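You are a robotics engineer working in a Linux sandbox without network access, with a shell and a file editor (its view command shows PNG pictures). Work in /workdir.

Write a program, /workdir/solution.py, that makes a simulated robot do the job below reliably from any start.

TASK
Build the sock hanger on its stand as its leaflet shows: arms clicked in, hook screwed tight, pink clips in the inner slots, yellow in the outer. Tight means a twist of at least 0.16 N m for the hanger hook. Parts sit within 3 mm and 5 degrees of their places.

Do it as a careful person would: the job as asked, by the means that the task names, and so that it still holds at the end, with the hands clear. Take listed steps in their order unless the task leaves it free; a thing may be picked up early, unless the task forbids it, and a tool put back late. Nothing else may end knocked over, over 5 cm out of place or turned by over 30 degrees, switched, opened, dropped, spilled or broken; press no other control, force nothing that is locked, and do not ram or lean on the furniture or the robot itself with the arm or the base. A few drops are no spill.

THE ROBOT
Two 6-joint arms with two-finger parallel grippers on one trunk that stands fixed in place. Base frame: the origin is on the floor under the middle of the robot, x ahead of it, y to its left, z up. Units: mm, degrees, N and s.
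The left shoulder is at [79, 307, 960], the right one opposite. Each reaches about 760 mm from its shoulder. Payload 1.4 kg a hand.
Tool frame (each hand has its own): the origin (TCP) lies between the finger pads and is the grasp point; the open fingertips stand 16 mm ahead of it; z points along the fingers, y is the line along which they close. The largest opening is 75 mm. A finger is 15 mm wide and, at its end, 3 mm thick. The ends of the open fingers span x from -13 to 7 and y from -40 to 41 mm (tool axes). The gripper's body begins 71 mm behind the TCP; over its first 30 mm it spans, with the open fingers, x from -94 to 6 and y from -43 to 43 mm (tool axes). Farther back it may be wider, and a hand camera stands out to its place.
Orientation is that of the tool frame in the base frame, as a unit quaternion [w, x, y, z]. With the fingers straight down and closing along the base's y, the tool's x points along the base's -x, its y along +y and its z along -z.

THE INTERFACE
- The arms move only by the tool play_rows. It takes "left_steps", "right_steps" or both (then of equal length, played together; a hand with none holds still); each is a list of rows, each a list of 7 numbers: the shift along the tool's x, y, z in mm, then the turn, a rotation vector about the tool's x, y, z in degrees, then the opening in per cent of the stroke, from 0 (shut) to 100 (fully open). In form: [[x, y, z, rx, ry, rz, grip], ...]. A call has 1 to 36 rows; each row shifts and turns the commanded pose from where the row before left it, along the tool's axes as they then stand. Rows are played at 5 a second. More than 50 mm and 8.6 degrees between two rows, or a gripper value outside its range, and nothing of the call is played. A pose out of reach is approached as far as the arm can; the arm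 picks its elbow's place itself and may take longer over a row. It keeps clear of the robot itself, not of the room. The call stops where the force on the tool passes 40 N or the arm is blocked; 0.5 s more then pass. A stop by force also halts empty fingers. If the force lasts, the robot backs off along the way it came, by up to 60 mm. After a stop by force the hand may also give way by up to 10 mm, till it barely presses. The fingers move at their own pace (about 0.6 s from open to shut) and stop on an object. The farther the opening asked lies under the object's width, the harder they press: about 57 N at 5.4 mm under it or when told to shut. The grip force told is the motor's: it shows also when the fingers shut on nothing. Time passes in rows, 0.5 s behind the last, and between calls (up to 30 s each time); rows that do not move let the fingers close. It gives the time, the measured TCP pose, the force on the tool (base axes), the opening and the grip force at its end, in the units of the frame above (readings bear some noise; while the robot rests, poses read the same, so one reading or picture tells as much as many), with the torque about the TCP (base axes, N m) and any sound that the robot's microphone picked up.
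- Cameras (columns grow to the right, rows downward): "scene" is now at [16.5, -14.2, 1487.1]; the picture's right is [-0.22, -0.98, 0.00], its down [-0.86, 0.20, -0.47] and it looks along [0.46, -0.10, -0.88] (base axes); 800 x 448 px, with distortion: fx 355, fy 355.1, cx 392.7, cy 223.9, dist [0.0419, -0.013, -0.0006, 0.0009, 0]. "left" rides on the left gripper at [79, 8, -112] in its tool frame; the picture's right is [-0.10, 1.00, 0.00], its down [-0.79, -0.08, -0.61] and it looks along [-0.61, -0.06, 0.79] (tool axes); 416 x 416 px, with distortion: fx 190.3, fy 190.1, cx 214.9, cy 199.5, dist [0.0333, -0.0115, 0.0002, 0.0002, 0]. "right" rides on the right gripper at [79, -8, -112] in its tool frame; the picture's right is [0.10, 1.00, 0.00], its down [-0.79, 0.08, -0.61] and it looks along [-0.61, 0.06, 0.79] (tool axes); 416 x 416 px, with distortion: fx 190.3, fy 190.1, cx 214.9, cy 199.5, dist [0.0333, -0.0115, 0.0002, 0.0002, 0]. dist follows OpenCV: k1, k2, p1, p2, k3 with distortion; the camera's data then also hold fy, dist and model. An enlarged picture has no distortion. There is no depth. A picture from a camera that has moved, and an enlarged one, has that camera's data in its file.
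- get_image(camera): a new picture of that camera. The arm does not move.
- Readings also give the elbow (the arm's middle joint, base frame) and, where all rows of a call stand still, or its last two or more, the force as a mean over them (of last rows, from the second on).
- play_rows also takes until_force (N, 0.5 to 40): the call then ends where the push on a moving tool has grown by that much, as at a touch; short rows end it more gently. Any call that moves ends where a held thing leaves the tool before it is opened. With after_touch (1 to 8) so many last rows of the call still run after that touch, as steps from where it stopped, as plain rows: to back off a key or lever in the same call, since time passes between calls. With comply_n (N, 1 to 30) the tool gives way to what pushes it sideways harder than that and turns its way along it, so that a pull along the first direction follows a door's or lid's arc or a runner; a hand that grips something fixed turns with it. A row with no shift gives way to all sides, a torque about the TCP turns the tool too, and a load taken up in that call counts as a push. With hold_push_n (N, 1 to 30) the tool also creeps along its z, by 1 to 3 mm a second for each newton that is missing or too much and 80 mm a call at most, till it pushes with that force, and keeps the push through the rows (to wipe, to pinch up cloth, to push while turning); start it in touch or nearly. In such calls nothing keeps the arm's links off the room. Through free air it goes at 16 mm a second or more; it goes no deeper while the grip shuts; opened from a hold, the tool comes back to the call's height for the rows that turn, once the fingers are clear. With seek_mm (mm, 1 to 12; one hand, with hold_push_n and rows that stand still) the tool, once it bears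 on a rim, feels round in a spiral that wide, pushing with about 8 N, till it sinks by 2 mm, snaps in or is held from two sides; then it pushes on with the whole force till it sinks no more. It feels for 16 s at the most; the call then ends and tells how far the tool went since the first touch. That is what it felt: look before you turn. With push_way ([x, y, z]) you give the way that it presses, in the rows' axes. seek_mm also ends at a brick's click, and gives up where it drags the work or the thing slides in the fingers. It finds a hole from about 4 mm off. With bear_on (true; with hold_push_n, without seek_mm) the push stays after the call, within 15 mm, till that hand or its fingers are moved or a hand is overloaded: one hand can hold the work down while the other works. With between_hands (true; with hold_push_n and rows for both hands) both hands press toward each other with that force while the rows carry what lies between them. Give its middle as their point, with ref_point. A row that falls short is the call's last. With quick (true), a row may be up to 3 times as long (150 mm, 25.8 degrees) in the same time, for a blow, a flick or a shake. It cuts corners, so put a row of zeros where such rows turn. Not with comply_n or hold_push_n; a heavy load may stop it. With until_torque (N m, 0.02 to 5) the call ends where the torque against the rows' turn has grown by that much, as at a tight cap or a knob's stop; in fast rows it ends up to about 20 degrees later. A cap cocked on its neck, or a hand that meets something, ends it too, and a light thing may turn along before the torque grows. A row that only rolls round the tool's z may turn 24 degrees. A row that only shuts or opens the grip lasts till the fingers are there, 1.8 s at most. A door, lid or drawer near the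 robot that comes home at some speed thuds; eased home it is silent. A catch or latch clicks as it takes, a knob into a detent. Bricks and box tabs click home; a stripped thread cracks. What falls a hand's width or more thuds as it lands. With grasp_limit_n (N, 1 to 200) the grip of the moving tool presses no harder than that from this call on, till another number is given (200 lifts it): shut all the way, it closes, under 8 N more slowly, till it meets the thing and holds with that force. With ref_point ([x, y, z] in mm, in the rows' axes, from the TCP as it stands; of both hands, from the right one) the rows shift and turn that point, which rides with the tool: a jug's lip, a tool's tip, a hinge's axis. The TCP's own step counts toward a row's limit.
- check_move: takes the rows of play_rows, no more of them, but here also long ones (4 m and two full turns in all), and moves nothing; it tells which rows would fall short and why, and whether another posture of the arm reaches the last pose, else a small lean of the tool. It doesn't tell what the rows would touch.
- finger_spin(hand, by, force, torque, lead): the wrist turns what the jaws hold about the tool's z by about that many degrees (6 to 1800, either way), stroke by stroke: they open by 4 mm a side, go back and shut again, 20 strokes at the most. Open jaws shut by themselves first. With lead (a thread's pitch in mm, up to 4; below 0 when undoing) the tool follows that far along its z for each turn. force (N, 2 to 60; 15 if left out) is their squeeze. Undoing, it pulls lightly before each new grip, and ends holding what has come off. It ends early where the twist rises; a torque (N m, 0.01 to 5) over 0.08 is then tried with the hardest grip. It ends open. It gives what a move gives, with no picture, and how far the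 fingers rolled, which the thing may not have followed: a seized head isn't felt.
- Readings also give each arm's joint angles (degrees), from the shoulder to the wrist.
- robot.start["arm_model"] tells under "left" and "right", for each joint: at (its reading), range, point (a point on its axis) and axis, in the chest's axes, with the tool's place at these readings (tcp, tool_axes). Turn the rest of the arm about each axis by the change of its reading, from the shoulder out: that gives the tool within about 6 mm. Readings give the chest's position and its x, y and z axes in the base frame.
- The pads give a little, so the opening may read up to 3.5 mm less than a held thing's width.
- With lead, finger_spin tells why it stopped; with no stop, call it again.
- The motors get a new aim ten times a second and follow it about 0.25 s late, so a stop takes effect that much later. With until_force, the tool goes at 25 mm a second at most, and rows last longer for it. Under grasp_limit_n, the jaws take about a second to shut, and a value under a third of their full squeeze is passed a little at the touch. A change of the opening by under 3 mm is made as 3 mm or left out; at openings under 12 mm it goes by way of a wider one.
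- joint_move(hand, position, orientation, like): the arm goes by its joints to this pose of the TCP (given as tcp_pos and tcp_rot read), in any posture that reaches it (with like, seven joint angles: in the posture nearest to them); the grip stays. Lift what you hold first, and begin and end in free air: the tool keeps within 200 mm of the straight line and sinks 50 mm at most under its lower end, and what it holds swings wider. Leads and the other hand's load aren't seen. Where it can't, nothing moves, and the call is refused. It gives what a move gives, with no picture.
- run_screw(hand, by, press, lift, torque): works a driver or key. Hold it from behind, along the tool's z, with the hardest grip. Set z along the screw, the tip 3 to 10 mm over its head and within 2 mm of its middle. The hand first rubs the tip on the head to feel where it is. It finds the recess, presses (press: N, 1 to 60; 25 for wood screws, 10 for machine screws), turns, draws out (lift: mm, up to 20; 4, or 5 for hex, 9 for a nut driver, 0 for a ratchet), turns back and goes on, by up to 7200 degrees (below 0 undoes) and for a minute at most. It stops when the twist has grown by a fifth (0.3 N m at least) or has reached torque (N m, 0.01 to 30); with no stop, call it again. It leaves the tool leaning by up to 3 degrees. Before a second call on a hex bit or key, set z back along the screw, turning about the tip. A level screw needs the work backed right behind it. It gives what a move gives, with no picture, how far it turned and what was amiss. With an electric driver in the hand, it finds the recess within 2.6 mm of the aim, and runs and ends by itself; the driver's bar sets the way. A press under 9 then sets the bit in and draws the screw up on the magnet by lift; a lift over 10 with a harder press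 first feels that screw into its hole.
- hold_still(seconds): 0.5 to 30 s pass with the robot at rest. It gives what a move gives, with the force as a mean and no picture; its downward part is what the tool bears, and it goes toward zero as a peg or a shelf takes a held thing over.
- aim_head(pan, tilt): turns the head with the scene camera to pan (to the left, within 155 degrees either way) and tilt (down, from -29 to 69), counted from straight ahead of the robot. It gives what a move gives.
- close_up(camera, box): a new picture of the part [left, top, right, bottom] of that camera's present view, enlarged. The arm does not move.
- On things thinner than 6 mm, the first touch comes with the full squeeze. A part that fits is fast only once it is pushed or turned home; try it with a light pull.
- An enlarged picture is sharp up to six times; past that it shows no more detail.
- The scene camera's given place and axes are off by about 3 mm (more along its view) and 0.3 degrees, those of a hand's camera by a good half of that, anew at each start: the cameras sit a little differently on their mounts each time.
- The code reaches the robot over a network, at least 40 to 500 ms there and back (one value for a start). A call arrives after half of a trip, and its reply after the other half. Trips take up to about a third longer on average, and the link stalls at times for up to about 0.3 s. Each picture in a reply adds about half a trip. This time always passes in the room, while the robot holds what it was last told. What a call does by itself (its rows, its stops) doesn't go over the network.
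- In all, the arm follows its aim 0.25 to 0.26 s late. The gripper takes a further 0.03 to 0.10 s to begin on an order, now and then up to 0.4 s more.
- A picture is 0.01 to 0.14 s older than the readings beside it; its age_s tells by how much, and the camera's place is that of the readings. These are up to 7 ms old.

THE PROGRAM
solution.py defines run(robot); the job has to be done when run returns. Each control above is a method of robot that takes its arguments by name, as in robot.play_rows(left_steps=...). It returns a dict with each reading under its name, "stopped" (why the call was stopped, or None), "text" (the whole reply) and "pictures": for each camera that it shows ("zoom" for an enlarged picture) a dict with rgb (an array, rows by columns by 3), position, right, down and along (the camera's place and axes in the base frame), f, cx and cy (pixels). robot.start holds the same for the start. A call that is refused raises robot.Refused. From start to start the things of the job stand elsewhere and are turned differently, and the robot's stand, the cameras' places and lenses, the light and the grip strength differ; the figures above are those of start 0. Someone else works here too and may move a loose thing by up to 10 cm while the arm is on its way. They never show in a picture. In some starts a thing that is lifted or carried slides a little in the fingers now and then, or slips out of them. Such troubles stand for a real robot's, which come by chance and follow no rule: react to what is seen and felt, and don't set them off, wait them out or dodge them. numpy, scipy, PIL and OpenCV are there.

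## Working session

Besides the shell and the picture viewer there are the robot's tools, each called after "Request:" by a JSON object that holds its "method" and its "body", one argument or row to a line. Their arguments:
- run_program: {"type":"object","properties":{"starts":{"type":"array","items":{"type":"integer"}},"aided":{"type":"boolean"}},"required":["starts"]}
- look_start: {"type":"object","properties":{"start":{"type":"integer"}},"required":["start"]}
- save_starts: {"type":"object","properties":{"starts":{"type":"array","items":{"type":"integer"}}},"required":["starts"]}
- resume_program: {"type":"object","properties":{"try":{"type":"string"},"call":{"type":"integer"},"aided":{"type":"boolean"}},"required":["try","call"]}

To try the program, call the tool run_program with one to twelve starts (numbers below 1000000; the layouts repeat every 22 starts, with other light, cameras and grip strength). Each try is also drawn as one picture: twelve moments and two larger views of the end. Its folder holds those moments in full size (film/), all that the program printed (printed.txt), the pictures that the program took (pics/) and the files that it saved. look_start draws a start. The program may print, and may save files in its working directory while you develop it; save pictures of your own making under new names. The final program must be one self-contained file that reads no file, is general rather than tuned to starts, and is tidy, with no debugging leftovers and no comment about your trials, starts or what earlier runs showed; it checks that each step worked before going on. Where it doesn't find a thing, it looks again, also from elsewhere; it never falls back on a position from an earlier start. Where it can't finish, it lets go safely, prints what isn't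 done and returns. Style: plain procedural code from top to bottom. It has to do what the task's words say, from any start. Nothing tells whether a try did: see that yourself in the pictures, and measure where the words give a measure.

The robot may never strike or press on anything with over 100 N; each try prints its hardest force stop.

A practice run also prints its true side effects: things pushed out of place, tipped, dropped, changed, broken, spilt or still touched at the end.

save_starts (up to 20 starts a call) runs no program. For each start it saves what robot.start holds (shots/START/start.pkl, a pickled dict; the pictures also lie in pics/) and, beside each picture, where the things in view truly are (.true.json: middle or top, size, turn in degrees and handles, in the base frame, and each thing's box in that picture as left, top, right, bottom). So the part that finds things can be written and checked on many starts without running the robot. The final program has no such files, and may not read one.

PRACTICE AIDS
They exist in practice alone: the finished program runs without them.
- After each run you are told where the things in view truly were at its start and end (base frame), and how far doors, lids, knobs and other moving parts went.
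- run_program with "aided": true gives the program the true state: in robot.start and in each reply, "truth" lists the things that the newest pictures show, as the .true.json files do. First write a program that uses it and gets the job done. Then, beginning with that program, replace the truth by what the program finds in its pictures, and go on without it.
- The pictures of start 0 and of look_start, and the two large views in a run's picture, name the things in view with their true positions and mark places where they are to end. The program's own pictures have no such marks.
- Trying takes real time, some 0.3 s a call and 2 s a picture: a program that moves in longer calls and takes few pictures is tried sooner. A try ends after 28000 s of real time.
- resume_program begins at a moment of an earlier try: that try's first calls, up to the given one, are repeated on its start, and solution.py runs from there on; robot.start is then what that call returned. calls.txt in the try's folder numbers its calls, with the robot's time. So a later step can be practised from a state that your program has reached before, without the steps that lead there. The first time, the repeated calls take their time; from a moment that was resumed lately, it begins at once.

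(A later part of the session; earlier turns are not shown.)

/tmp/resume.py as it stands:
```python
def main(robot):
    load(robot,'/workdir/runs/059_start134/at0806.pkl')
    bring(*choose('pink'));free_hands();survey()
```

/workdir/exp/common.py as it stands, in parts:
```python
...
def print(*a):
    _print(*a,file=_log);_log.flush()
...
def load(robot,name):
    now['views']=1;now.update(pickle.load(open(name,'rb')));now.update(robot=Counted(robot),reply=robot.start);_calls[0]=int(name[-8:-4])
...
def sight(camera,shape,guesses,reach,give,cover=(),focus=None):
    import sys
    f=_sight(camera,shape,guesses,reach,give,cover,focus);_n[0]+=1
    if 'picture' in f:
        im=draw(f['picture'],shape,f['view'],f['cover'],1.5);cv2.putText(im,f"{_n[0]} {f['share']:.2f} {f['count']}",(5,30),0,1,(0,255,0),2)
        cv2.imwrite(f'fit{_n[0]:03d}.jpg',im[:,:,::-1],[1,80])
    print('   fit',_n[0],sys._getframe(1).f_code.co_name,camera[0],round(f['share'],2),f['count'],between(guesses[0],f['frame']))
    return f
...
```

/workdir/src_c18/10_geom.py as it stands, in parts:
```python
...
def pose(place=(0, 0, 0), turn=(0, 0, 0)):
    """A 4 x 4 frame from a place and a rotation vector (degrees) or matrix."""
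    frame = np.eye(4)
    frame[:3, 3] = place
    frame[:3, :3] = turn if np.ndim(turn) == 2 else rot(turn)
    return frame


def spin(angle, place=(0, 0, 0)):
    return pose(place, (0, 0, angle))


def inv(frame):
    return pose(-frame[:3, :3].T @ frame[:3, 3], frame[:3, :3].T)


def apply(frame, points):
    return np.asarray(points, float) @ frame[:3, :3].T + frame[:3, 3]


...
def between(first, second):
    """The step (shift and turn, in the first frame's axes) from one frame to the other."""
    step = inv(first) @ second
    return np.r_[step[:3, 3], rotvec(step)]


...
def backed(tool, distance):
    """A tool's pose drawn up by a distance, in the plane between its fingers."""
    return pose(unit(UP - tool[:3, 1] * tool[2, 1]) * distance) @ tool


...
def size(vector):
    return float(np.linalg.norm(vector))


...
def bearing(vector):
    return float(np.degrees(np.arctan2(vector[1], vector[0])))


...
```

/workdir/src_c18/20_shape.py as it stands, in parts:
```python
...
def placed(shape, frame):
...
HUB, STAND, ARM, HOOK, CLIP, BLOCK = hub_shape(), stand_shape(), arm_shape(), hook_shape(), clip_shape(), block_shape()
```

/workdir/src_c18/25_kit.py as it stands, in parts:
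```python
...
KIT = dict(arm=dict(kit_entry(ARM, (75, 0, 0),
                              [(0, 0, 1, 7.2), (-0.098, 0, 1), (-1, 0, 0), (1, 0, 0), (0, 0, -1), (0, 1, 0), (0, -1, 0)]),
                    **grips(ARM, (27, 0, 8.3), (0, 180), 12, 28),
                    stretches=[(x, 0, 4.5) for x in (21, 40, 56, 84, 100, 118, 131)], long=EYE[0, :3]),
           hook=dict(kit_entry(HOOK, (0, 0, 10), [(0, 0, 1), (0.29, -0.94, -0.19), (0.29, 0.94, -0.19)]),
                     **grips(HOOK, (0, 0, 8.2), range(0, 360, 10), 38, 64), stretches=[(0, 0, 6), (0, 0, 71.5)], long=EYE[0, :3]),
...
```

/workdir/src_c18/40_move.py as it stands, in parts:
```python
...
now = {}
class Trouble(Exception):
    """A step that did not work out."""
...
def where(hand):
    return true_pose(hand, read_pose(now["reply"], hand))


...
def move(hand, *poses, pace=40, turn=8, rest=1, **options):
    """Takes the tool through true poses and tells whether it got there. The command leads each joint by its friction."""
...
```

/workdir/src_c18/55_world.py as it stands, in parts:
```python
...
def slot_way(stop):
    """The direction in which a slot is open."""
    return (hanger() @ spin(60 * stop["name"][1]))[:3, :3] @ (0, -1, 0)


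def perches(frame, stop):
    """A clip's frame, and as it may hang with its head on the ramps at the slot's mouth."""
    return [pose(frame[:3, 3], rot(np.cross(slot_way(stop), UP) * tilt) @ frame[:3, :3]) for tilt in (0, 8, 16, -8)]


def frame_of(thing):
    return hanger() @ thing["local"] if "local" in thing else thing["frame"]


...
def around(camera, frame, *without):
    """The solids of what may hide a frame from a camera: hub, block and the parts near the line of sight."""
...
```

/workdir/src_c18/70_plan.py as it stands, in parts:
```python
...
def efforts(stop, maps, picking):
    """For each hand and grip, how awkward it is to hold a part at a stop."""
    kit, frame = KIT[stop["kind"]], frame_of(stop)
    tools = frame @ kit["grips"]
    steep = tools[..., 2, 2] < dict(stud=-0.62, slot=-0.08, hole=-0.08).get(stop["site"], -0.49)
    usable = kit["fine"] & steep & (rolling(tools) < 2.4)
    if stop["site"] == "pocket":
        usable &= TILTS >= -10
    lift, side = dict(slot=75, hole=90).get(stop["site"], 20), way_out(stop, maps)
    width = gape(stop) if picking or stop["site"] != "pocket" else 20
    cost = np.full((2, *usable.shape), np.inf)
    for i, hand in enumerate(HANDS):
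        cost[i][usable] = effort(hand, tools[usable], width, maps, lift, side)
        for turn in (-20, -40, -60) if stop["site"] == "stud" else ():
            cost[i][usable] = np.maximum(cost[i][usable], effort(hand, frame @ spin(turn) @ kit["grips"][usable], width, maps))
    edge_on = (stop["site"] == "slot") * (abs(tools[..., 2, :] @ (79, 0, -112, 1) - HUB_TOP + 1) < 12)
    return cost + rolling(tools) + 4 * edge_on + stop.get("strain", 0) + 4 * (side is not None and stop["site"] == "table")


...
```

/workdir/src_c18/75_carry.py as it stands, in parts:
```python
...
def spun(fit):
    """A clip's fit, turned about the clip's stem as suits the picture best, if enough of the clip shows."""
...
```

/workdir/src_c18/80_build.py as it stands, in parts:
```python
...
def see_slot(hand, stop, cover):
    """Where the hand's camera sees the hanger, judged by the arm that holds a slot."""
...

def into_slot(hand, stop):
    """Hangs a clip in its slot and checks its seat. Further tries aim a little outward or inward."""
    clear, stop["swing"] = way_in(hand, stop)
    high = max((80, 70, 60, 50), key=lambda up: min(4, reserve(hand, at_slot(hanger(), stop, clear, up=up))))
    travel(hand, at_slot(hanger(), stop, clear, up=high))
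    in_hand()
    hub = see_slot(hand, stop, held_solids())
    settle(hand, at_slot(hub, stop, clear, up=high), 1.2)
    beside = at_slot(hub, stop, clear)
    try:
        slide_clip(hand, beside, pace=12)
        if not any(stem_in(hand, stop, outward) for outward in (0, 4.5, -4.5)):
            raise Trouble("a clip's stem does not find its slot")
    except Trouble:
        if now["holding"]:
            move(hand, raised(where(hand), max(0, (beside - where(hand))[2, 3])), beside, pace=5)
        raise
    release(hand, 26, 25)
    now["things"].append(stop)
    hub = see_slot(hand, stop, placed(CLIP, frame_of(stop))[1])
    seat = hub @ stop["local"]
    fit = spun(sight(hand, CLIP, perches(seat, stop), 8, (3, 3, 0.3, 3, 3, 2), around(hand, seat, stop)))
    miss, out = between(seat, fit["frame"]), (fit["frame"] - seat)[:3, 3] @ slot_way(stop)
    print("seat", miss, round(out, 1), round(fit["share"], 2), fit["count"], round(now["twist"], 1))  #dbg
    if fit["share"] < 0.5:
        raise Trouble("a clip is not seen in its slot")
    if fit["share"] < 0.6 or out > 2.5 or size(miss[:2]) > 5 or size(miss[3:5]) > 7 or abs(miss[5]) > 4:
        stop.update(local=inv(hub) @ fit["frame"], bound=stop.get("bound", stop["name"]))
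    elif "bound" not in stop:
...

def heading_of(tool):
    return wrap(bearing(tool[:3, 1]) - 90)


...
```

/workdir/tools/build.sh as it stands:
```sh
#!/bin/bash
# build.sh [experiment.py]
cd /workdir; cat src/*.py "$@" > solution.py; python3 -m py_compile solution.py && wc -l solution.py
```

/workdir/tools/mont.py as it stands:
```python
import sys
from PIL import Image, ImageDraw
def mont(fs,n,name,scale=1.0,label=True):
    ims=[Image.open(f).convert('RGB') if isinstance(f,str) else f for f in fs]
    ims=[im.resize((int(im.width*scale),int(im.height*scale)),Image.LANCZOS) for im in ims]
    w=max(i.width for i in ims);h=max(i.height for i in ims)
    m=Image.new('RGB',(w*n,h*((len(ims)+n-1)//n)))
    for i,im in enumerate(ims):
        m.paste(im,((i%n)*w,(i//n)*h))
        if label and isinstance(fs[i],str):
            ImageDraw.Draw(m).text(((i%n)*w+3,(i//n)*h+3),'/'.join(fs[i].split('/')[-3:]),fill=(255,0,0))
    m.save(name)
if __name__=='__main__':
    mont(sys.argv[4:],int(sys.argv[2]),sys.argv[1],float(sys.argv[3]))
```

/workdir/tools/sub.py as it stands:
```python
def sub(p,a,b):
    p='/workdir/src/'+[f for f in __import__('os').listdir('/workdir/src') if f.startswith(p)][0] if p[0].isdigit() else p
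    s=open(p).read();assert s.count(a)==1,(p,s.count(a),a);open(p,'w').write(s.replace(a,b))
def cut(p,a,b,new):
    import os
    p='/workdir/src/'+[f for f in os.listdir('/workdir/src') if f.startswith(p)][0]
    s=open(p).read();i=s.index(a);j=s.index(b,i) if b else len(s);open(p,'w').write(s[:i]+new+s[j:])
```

```bash
cd /workdir; cat tools/lay.py | head -40; cat tools/dev.py; cat exp/common.py; ls runs/059_start142 | head -20; ls runs/059_start142 | wc -l; ls shots | head -40
```

```text
exec(open('/workdir/tools/dev.py').read())
H=pickle.load(open('tools/hubs.pkl','rb'))
def truth(s):
    out=[]
    for f in glob.glob(f'shots/{s}/pics/*.true.json'):
        for t in json.load(open(f))['things']:
            if not any(t['name']==o['name'] and t['centre']==o['centre'] for o in out):out.append(t)
    return out
def layout(s):
    T=truth(s);e=np.array([16,-14,1487.]);hub=e+(H[s]-e)*(1487-809.5)/(1487-815)
    hub=spin({1:15,7:15,10:45,12:45}.get(s,30),hub)
    C=[t for t in T if 'clip' in t['name']];yaw=C[0]['yaw'];P=np.array([t['centre'] for t in C]);L=apply(spin(-yaw),P)
    pts=[(x,y) for x in(L[:,0].min(),L[:,0].max()) for y in L[:,1].min()+44*np.arange(6)]
    block=spin(yaw,apply(spin(yaw),(*np.mean(pts,0),720)))
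    return hub,block,T
if __name__=='__main__':
  for s in range(22):
    hub,block,T=layout(s);clips=apply(block,[(x,y,0) for x in(-22,22) for y in np.arange(-110,111,44)])
    best=[];leg=[]
    for k in range(6):
        A=hub@spin(60*k);l=apply(inv(A),clips);best.append(np.hypot(np.clip(l[:,0]-136,0,None)+np.clip(-l[:,0],0,None),np.clip(abs(l[:,1]+1.5)-10.5,0,None)).min()-6.5)
        for x in(76,125):
            b=apply(inv(block),apply(A,(x,0,0)));leg.append(max(abs(b[0])-44,abs(b[1])-132))
    print(s,hub[:2,3].round(0),'nearest clip',np.hypot(*(clips-hub[:3,3])[:,:2].T).min().round(0),'bar-head gap',np.sort(best)[:2].round(0),'slot-block',np.sort(leg)[:3].round(0),len([t for t in T if 'clip' in t['name']]),[(t['centre'],t['yaw'],t['tilt'],t['size']) for t in T if 'hook' in t['name']])
import glob,json,pickle,sys,time,os
for _f in sorted(glob.glob('/workdir/src/*.py')): exec(compile(open(_f).read(),_f,'exec'))
from PIL import Image
sys.path.insert(0,'/workdir/tools')
from mont import mont
np.set_printoptions(precision=2,suppress=True,linewidth=170)
def loadpic(f):
    p=json.load(open(f.replace('.png','.json')))
    p['rgb']=cv2.imread(f)[:,:,::-1].copy()
    return p
def draw(p,m,X,cover=(),scale=2,im=None,col=(255,0,0)):
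    if im is None:im=cv2.resize(p['rgb'],None,fx=scale,fy=scale,interpolation=cv2.INTER_CUBIC)
    for u in in_sight(p,m,X,cover)[1]:
        cv2.circle(im,tuple(int(v) for v in((u+.5)*scale-.5)*16),12,col,-1,cv2.LINE_AA,4)
    return im
def sheet(ims,n,scale=1,name='/tmp/a.png'):
    mont([Image.fromarray(i) if isinstance(i,np.ndarray) else i for i in ims],n,name,scale)
import inspect
def defaults(fn):return {k:v.default for k,v in inspect.signature(fn).parameters.items() if v.default is not inspect._empty}
_ns=[];_mode=[None,0]
def edge(start,end,first,second,curved=False):
    start,end=np.array(start,float),np.array(end,float);n=max(1,round(size(end-start)/1.2))
    if _mode[0]=='rec':_ns.append(n)
    if _mode[0]=='play':n=_ns[_mode[1]];_mode[1]+=1
    return [[*(start+(end-start)*(i+.5)/n),*unit(end-start),*first,*second,curved] for i in range(n)]
def bundle(fn,par,free,obs,Xs,spans,sig=None,psig=3):
    """obs: (picture, group, args, cover, pre) ; view = pre@Xs[group]"""
    X0=list(Xs);par=dict(par);p0=dict(par);nf=len(free);D=np.zeros((len(Xs),6));sig=np.array(sig if sig is not None else [[10]*6]*len(Xs),float)
    for span in spans:
        cache={};A=[];b=[];w=[]
        for p,g,args,cover,pre in obs:
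            if args not in cache:
                _ns.clear();_mode[0]='rec';m=fn(*args,**par);J=[]
                for k in free:
                    _mode[:]=['play',0];J.append((fn(*args,**{**par,k:par[k]+.01})[0][:,:3]-m[0][:,:3]))
                _mode[0]=None;cache[args]=m,J
            m,J=cache[args];X=pre@nudged(X0[g],D[g])
            rows,spots,nn=in_sight(p,m,X,cover)
            if len(rows)<5:continue
            off,wt=nearest_edges(p,spots,nn,span);P=m[0][rows,:3]
            a=np.zeros((len(rows),nf+6*len(Xs)))
            for i,j in enumerate(J):a[:,i]=((pixels(p,apply(X,P+j[rows]))-spots)*nn).sum(1)/.01
            for i,d in enumerate(np.eye(6)*.01):a[:,nf+6*g+i]=((pixels(p,apply(pre@nudged(X0[g],D[g]+d),P))-spots)*nn).sum(1)/.01
            A.append(a);b.append(off);w.append(wt)
        A=np.vstack(A);b=np.concatenate(b);w=np.concatenate(w);K=1/np.r_[[psig]*nf,sig.ravel()]**2;cur=np.r_[[par[k]-p0[k] for k in free],D.ravel()];c=np.zeros(len(K))
        for k in range(10):
            t=.5*w/(1+((A@c-b)/(max(.5,span/4)*(3 if k<3 else 1)))**2)
            c=np.linalg.solve(A.T@(A*t[:,None])+np.diag(K),A.T@(t*b)-K*cur)
        for k,v in zip(free,c):par[k]+=v
        D+=c[nf:].reshape(-1,6)
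    print({k:round(float(v),2) for k,v in par.items()},'share',np.mean((abs(A@c-b)<1)&(w>.15)).round(2))
    return par,[nudged(X,d) for X,d in zip(X0,D)],D
def state(s,run=None):
    f=sorted(glob.glob(f'/workdir/runs/{run or "*"}_start{s}/state.pkl'))[0 if run is None else -1]
    now.clear();now.update(pickle.load(open(f,'rb')));return now['pano']
import pickle,os,time,traceback
np.set_printoptions(precision=2,suppress=True,linewidth=170)
_log=open('log.txt','w');_print=print
def print(*a):
    _print(*a,file=_log);_log.flush()
def trace(t):
    if not isinstance(t,Trouble):print(traceback.format_exc());_print('EXC',repr(t)[:80])
def extra(r):
    return [l for l in r['text'].split('\n') if l and not l.startswith(('left_','right_','clock','chest','head','left joints','right joints','stops so far'))]
def show(h,tag='',T=None):
    r=now['reply'];W=where(h)
    print(tag,h[0],'t',r['clock'],W[:3,3],'' if T is None else np.r_[W[:3,3]-T[:3,3],rotvec(W@inv(T))],'F',force(h),'op',opening(h),r['stopped'] or '',extra(r) or '')
_travel=travel
def travel(hand,target):
    _travel(hand,target);m=size((where(hand)-target)[:3,3])
    if m>5:print('   arrival',round(m,1))
def save(name):
    pickle.dump({k:v for k,v in now.items() if k!='robot'},open(name+'.pkl','wb'))
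def load(robot,name):
    now['views']=1;now.update(pickle.load(open(name,'rb')));now.update(robot=Counted(robot),reply=robot.start);_calls[0]=int(name[-8:-4])
def snap(cam,P,r,tag=''):
    C=eye_of(cam);pts=apply(inv(C),np.array(P,float)+np.vstack([np.eye(3),-np.eye(3)])*r)
    return close_up(cam,pts,2)
def draw(p,m,X,cover=(),scale=2,im=None,col=(255,0,0)):
    if im is None:im=cv2.resize(p['rgb'],None,fx=scale,fy=scale,interpolation=cv2.INTER_CUBIC)
    for u in in_sight(p,m,X,cover)[1]:
        cv2.circle(im,tuple(int(v) for v in((u+.5)*scale-.5)*16),12,col,-1,cv2.LINE_AA,4)
    return im
_sight=sight;_n=[0];_calls=[0]
class Counted:
    def __init__(s,r):s.r=r;s.start=r.start;s.Refused=r.Refused
    def __getattr__(s,k):
        f=getattr(s.r,k)
        def g(**a):
            _calls[0]+=1;return f(**a)
        return g
def sight(camera,shape,guesses,reach,give,cover=(),focus=None):
    import sys
    f=_sight(camera,shape,guesses,reach,give,cover,focus);_n[0]+=1
    if 'picture' in f:
        im=draw(f['picture'],shape,f['view'],f['cover'],1.5);cv2.putText(im,f"{_n[0]} {f['share']:.2f} {f['count']}",(5,30),0,1,(0,255,0),2)
        cv2.imwrite(f'fit{_n[0]:03d}.jpg',im[:,:,::-1],[1,80])
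    print('   fit',_n[0],sys._getframe(1).f_code.co_name,camera[0],round(f['share'],2),f['count'],between(guesses[0],f['frame']))
    return f
_play=play
def play(hand,steps,**o):
    import sys
    d=_play(hand,steps,**o);r=now['reply']
    if r['stopped'] or extra(r) or 'hold_push_n' in o or abs(force(hand)).max()>16:show(hand,'   play#%d %s %s'%(_calls[0],sys._getframe(2+('_play2' in globals())).f_code.co_name,o.get('hold_push_n','')))
    return d
_choose=choose
def choose(*a):
    save('at%04d'%_calls[0]);print('--- call',_calls[0],'real',round(time.time()-_t0))
    return _choose(*a)
_settle=settle
def settle(hand,target,*a):
    c=_calls[0];_settle(hand,target,*a);m=between(where(hand),target)
    if size(m[:3])>1.2:print('   settle',_calls[0]-c,m,round(reserve(hand,target)))
_survey=survey
def survey():
    _survey();print('survey',[(t['kind'],t['frame'][:3,3].round().tolist(),round(lean(t['frame']))) for t in now['things'] if t['site']=='table'],sum(t['site']=='hole' for t in now['things']),'built',len(now['built']),'twist',round(now['twist'],1))
_panorama=panorama
def panorama(camera):
    p=_panorama(camera);now['pano']={k:v for k,v in p.items() if k!='rgb'};cv2.imwrite('pano%04d.jpg'%_calls[0],p['rgb'][:,:,::-1],[1,95]);save('sv%04d'%_calls[0]);return p
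_run=run;_t0=time.time()
def run(robot):
    try:
        (main if 'main' in globals() else lambda r:_run(Counted(r)))(robot)
    except Exception:
        t=traceback.format_exc();print(t);_print(t[-130:])
    _print([l.replace('Setback: the','')[:44].strip() for l in open('log.txt') if l.startswith(('Setback','Not done','The sock'))]);_print('calls',_calls[0],'real',round(time.time()-_t0),'built',len(now.get('built',())))
at0163.pkl
at0195.pkl
at0223.pkl
at0248.pkl
at0278.pkl
at0297.pkl
at0324.pkl
at0351.pkl
at0397.pkl
at0414.pkl
at0659.pkl
at0691.pkl
at0721.pkl
at0749.pkl
at0780.pkl
at0812.pkl
at0855.pkl
at0917.pkl
at0955.pkl
at0986.pkl
372
0
1
10
11
12
13
14
15
16
17
18
19
2
20
21
3
4
5
6
7
8
9
```

```bash
cd /workdir; grep -n -E "^block|pushed|^leaflet" runs/059_start142/log.txt | head -20; grep -n -E "^block|pushed" runs/056_start120/log.txt | head; grep -n -E "^block|pushed" runs/059_start140/log.txt | head;  grep -n -E "^block|pushed" runs/056_start118/log.txt | head; cat tools/sub.py; cat tools/resume.sh
```

```text
13:leaflet 45.2 [0. 0. 0.]
14:block -73.1 [0. 0. 0.]
16:pushed r t 92.5 [ 454.31 -257.12  746.49] [ 6.75 -0.87 -0.56 -0.11 -1.27 -0.22] F [ 5.7  1.6 -1.4] op 0.0  
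30:block -36.3 [-42.06   7.28 165.23]
32:pushed r t 129.1 [ 399.05 -221.7   747.06] [10.42  1.65 -0.25  0.1  -2.16  0.11] F [ 5.9 -0.3 -0.4] op 0.0  
46:block -14.5 [-86.47  27.62 154.13]
48:pushed l t 165.7 [ 385.7  -102.37  745.25] [ 4.09 -1.61  2.22 -0.64 -1.4  -0.47] F [ 5.7 -2.3 -2. ] op 0.0  
62:block 7.8 [-99.56  31.23 -20.61]
251:leaflet 46.3 [0. 0. 0.]
252:block 7.8 [0. 0. 0.]
453:leaflet 46.3 [0. 0. 0.]
454:block 7.5 [0. 0. 0.]
595:leaflet 43.7 [0. 0. 0.]
596:block 7.5 [0. 0. 0.]
760:leaflet 46.7 [0. 0. 0.]
761:block 7.9 [0. 0. 0.]
14:block -73.7 [0. 0. 0.]
16:pushed r t 91.3 [ 452.66 -254.75  746.88] [ 7.72 -0.22  0.51  0.02 -1.64 -0.38] F [ 7.5  1.9 -0.6] op 0.0  
30:block -38.1 [-40.66   7.2  -14.24]
32:pushed r t 128.9 [ 402.19 -220.2   746.58] [ 9.69  0.52 -0.17  0.15 -2.28 -0.27] F [ 6.3  0.5 -0.9] op 0.0  
46:block -14.4 [-83.01  22.3  -22.41]
48:pushed l t 167.7 [ 380.9  -101.22  742.85] [-0.93  5.77 -1.05  1.17  0.18  0.56] F [-4.2  6.3  1.1] op 0.0  
62:block 2.0 [-96.27  -9.81 155.44]
254:block 2.1 [0. 0. 0.]
518:block 2.0 [0. 0. 0.]
662:block 2.0 [0. 0. 0.]
12:block -53.1 [0. 0. 0.]
14:pushed l t 87.8 [ 393.69 -211.8   746.38] [-0.3   4.42 -1.07  0.97 -0.02  0.29] F [-5.1  8.8  1.9] op 0.0  
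26:block -26.8 [ -28.83   -2.18 -168.88]
28:pushed r t 126.0 [ 446.95 -249.68  744.54] [ 1.43  3.14 -0.05  1.03 -0.2   0.07] F [ 1.2  3.2 -1.6] op 0.0  
40:block 5.6 [ -61.62  -13.19 -165.47]
162:block 5.5 [0. 0. 0.]
209:block 5.7 [0. 0. 0.]
410:block 5.7 [0. 0. 0.]
552:block 5.7 [0. 0. 0.]
700:block 6.0 [0. 0. 0.]
12:block -51.5 [0. 0. 0.]
14:pushed l t 92.0 [ 386.83 -214.19  741.71] [ 1.8   2.28 -1.2   0.59  0.05  0.05] F [-3.7  8.8  1.7] op 0.0  
26:block -27.4 [26.51  2.26 10.37]
28:pushed r t 131.8 [ 436.72 -259.5   742.26] [ 1.2   2.76  0.31  0.83 -0.37  0.11] F [ 1.6  3.7 -3.7] op 0.0  
40:block 2.4 [  61.4    10.84 -160.13]
187:block 3.4 [0. 0. 0.]
377:block 3.3 [0. 0. 0.]
414:block 3.3 [0. 0. 0.]
579:block 2.8 [0. 0. 0.]
725:block 4.1 [0. 0. 0.]
def sub(p,a,b):
    p='/workdir/src/'+[f for f in __import__('os').listdir('/workdir/src') if f.startswith(p)][0] if p[0].isdigit() else p
    s=open(p).read();assert s.count(a)==1,(p,s.count(a),a);open(p,'w').write(s.replace(a,b))
def cut(p,a,b,new):
    import os
    p='/workdir/src/'+[f for f in os.listdir('/workdir/src') if f.startswith(p)][0]
    s=open(p).read();i=s.index(a);j=s.index(b,i) if b else len(s);open(p,'w').write(s[:i]+new+s[j:])
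#!/bin/bash
# resume.sh RUN CALL [exp]
cd /workdir; printf "def main(robot):\n    load(robot,'/workdir/runs/$1/at%04d.pkl');build();finish()\n" $2 > /tmp/resume.py; tools/build.sh exp/common.py /tmp/resume.py $3
```

```bash
cd /workdir; cat > /tmp/blk.py <<'E'
exec(open('/workdir/tools/dev.py').read())
def ld(f):
    return pickle.load(open(f,'rb'))
def gap(block,hub,twists=(0,)):
    # feet of hanging clips below the block's top
    P=KIT['pink']['bulk'];P=P[P[:,2]<-66]
    pts=np.vstack([apply(hub@spin(t)@spin(60*k)@pose((r,0,9)),P[::3]) for k in range(6) for r in (76,125) for t in twists])
    x,y,_=apply(inv(block),pts).T
    return np.maximum(abs(x)-40,abs(y)-130).min()
for run in ('059_start140','059_start142','061_start144','061_start149','061_start152'):
    sv=sorted(glob.glob(f'runs/{run}/sv*.pkl'));at=sorted(glob.glob(f'runs/{run}/at*.pkl'))
    home=ld(sv[1])['block'];end=ld(at[-1]);hub=end['hub']
    print(run,'hub',hub[:2,3],'home',home[:2,3],round(bearing(home[:3,0])),'end',end['block'][:2,3],'moved',round(size((end['block']-home)[:2,3])),'gap home',gap(home,hub).round(1),'gap end',gap(end['block'],hub).round(1))
    for m in (0,4,8):
      for lim in (5,15,25):
        best=(999,)
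        for yaw in range(-lim,lim+1,5):
            for a in range(0,360,10):
                for d in range(0,110,2):
                    if d>=best[0]:break
                    B=pose(d*np.array([np.cos(np.radians(a)),np.sin(np.radians(a)),0]))@home@spin(yaw)
                    if gap(B,hub)>m: best=(d,a,yaw);break
        print('   margin',m,'turn<=',lim,best)
E
sed -i 's/^def gap(block,hub,twists=(0,)):/_c={}\ndef gap(block,hub,twists=(0,)):/; s/^    pts=np.vstack(\(.*\))$/    pts=_c.get(hub.tobytes())\n    if pts is None:pts=_c[hub.tobytes()]=np.vstack(\1)/' /tmp/blk.py; time python3 /tmp/blk.py
```

```text
059_start140 hub [ 505.82 -117.24] home [ 476.8 -238.2] 77 end [ 474.84 -300.88] moved 63 gap home -39.9 gap end 13.5
   margin 0 turn<= 5 (42, 240, -5)
   margin 0 turn<= 15 (36, 240, -15)
   margin 0 turn<= 25 (36, 240, -15)
   margin 4 turn<= 5 (46, 240, -5)
   margin 4 turn<= 15 (40, 240, -15)
   margin 4 turn<= 25 (40, 240, -15)
   margin 8 turn<= 5 (50, 240, -5)
   margin 8 turn<= 15 (44, 240, -15)
   margin 8 turn<= 25 (44, 240, -15)
059_start142 hub [ 523.67 -127.66] home [ 443.86 -204.69] 20 end [ 339.73 -209.68] moved 104 gap home -33.9 gap end 17.2
   margin 0 turn<= 5 (58, 190, -5)
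   margin 0 turn<= 15 (58, 190, -5)
   margin 0 turn<= 25 (58, 190, -5)
   margin 4 turn<= 5 (62, 190, -5)
   margin 4 turn<= 15 (62, 190, -5)
   margin 4 turn<= 25 (62, 190, -5)
   margin 8 turn<= 5 (66, 190, -5)
   margin 8 turn<= 15 (66, 190, -5)
   margin 8 turn<= 25 (66, 190, -5)
061_start144 hub [ 516.98 -120.96] home [ 373.01 -160.29] 40 end [ 341.13 -178.71] moved 37 gap home -33.5 gap end 14.0
   margin 0 turn<= 5 (28, 210, -5)
   margin 0 turn<= 15 (16, 190, -15)
   margin 0 turn<= 25 (6, 160, -25)
   margin 4 turn<= 5 (32, 210, -5)
   margin 4 turn<= 15 (20, 200, -15)
   margin 4 turn<= 25 (10, 170, -25)
   margin 8 turn<= 5 (36, 210, -5)
   margin 8 turn<= 15 (24, 200, -15)
   margin 8 turn<= 25 (14, 170, -25)
061_start149 hub [511.65 -73.58] home [ 519.1  -217.38] -59 end [ 538.57 -257.4 ] moved 45 gap home -25.8 gap end 19.1
   margin 0 turn<= 5 (26, 290, -5)
   margin 0 turn<= 15 (26, 280, -15)
   margin 0 turn<= 25 (26, 270, -25)
   margin 4 turn<= 5 (30, 290, -5)
   margin 4 turn<= 15 (30, 280, -15)
   margin 4 turn<= 25 (30, 270, -25)
   margin 8 turn<= 5 (34, 290, -5)
   margin 8 turn<= 15 (34, 280, -15)
   margin 8 turn<= 25 (34, 270, -25)
061_start152 hub [555.24 -25.25] home [ 534.32 -176.46] -61 end [ 552.06 -215.28] moved 43 gap home -33.0 gap end 14.9
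   margin 0 turn<= 5 (32, 280, -5)
   margin 0 turn<= 15 (26, 270, -15)
   margin 0 turn<= 25 (22, 260, -25)
   margin 4 turn<= 5 (36, 280, -5)
   margin 4 turn<= 15 (30, 270, -15)
   margin 4 turn<= 25 (26, 260, -25)
   margin 8 turn<= 5 (40, 280, -5)
   margin 8 turn<= 15 (34, 270, -15)
   margin 8 turn<= 25 (30, 260, -25)
real	0m14.385s
user	0m14.674s
sys	0m0.188s
```

```bash
cd /workdir; cat > /tmp/e.py <<'E'
exec(open('/workdir/tools/sub.py').read())
sub('70',"4 * edge_on","10 * edge_on")
sub('80','''def into_slot(hand, stop):
    """Hangs a clip in its slot and checks its seat. Further tries aim a little outward or inward."""
''','''def check_seat(hand, stop):
    """Looks how a clip hangs; if the next arm is in the way, from higher up. One that hangs amiss is noted to be hung anew."""
    cover = placed(CLIP, frame_of(stop))[1]
    try:
        hub = see_slot(hand, stop, cover)
    except Trouble:
        move(hand, backed(where(hand), 30), pace=12)
        hub = see_slot(hand, stop, cover)
    seat = hub @ stop["local"]
    fit = spun(sight(hand, CLIP, perches(seat, stop), 8, (3, 3, 0.3, 3, 3, 2), around(hand, seat, stop)))
    miss, out = between(seat, fit["frame"]), (fit["frame"] - seat)[:3, 3] @ slot_way(stop)
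    print("seat", miss, round(out, 1), round(fit["share"], 2), fit["count"], round(now["twist"], 1))  #dbg
    if fit["share"] < 0.5:
        raise Trouble("a clip is not seen in its slot")
    if fit["share"] < 0.6 or out > 2.5 or size(miss[:2]) > 5 or size(miss[3:5]) > 7 or abs(miss[5]) > 4:
        stop.update(local=inv(hub) @ fit["frame"], bound=stop.get("bound", stop["name"]))


def into_slot(hand, stop):
    """Hangs a clip in its slot and checks its seat. Further tries aim a little outward or inward."""
''')
cut('80','''    hub = see_slot(hand, stop, placed(CLIP, frame_of(stop))[1])
''','''

def heading_of''','''    check_seat(hand, stop)
    if "bound" not in stop:
        now["built"][stop["name"]] = now["things"].pop()
''')
E
python3 /tmp/e.py; diff -r src_c18 src; tools/build.sh exp/common.py
```

```text
diff -r src_c18/70_plan.py src/70_plan.py
46c46
<     return cost + rolling(tools) + 4 * edge_on + stop.get("strain", 0) + 4 * (side is not None and stop["site"] == "table")
---
>     return cost + rolling(tools) + 10 * edge_on + stop.get("strain", 0) + 4 * (side is not None and stop["site"] == "table")
diff -r src_c18/80_build.py src/80_build.py
210a211,228
> def check_seat(hand, stop):
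>     """Looks how a clip hangs; if the next arm is in the way, from higher up. One that hangs amiss is noted to be hung anew."""
>     cover = placed(CLIP, frame_of(stop))[1]
>     try:
>         hub = see_slot(hand, stop, cover)
>     except Trouble:
>         move(hand, backed(where(hand), 30), pace=12)
>         hub = see_slot(hand, stop, cover)
>     seat = hub @ stop["local"]
>     fit = spun(sight(hand, CLIP, perches(seat, stop), 8, (3, 3, 0.3, 3, 3, 2), around(hand, seat, stop)))
>     miss, out = between(seat, fit["frame"]), (fit["frame"] - seat)[:3, 3] @ slot_way(stop)
>     print("seat", miss, round(out, 1), round(fit["share"], 2), fit["count"], round(now["twist"], 1))  #dbg
>     if fit["share"] < 0.5:
>         raise Trouble("a clip is not seen in its slot")
>     if fit["share"] < 0.6 or out > 2.5 or size(miss[:2]) > 5 or size(miss[3:5]) > 7 or abs(miss[5]) > 4:
>         stop.update(local=inv(hub) @ fit["frame"], bound=stop.get("bound", stop["name"]))
> 
> 
230,239c248,249
<     hub = see_slot(hand, stop, placed(CLIP, frame_of(stop))[1])
<     seat = hub @ stop["local"]
<     fit = spun(sight(hand, CLIP, perches(seat, stop), 8, (3, 3, 0.3, 3, 3, 2), around(hand, seat, stop)))
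<     miss, out = between(seat, fit["frame"]), (fit["frame"] - seat)[:3, 3] @ slot_way(stop)
<     print("seat", miss, round(out, 1), round(fit["share"], 2), fit["count"], round(now["twist"], 1))  #dbg
<     if fit["share"] < 0.5:
<         raise Trouble("a clip is not seen in its slot")
<     if fit["share"] < 0.6 or out > 2.5 or size(miss[:2]) > 5 or size(miss[3:5]) > 7 or abs(miss[5]) > 4:
<         stop.update(local=inv(hub) @ fit["frame"], bound=stop.get("bound", stop["name"]))
<     elif "bound" not in stop:
---
>     check_seat(hand, stop)
>     if "bound" not in stop:
2473 solution.py
```

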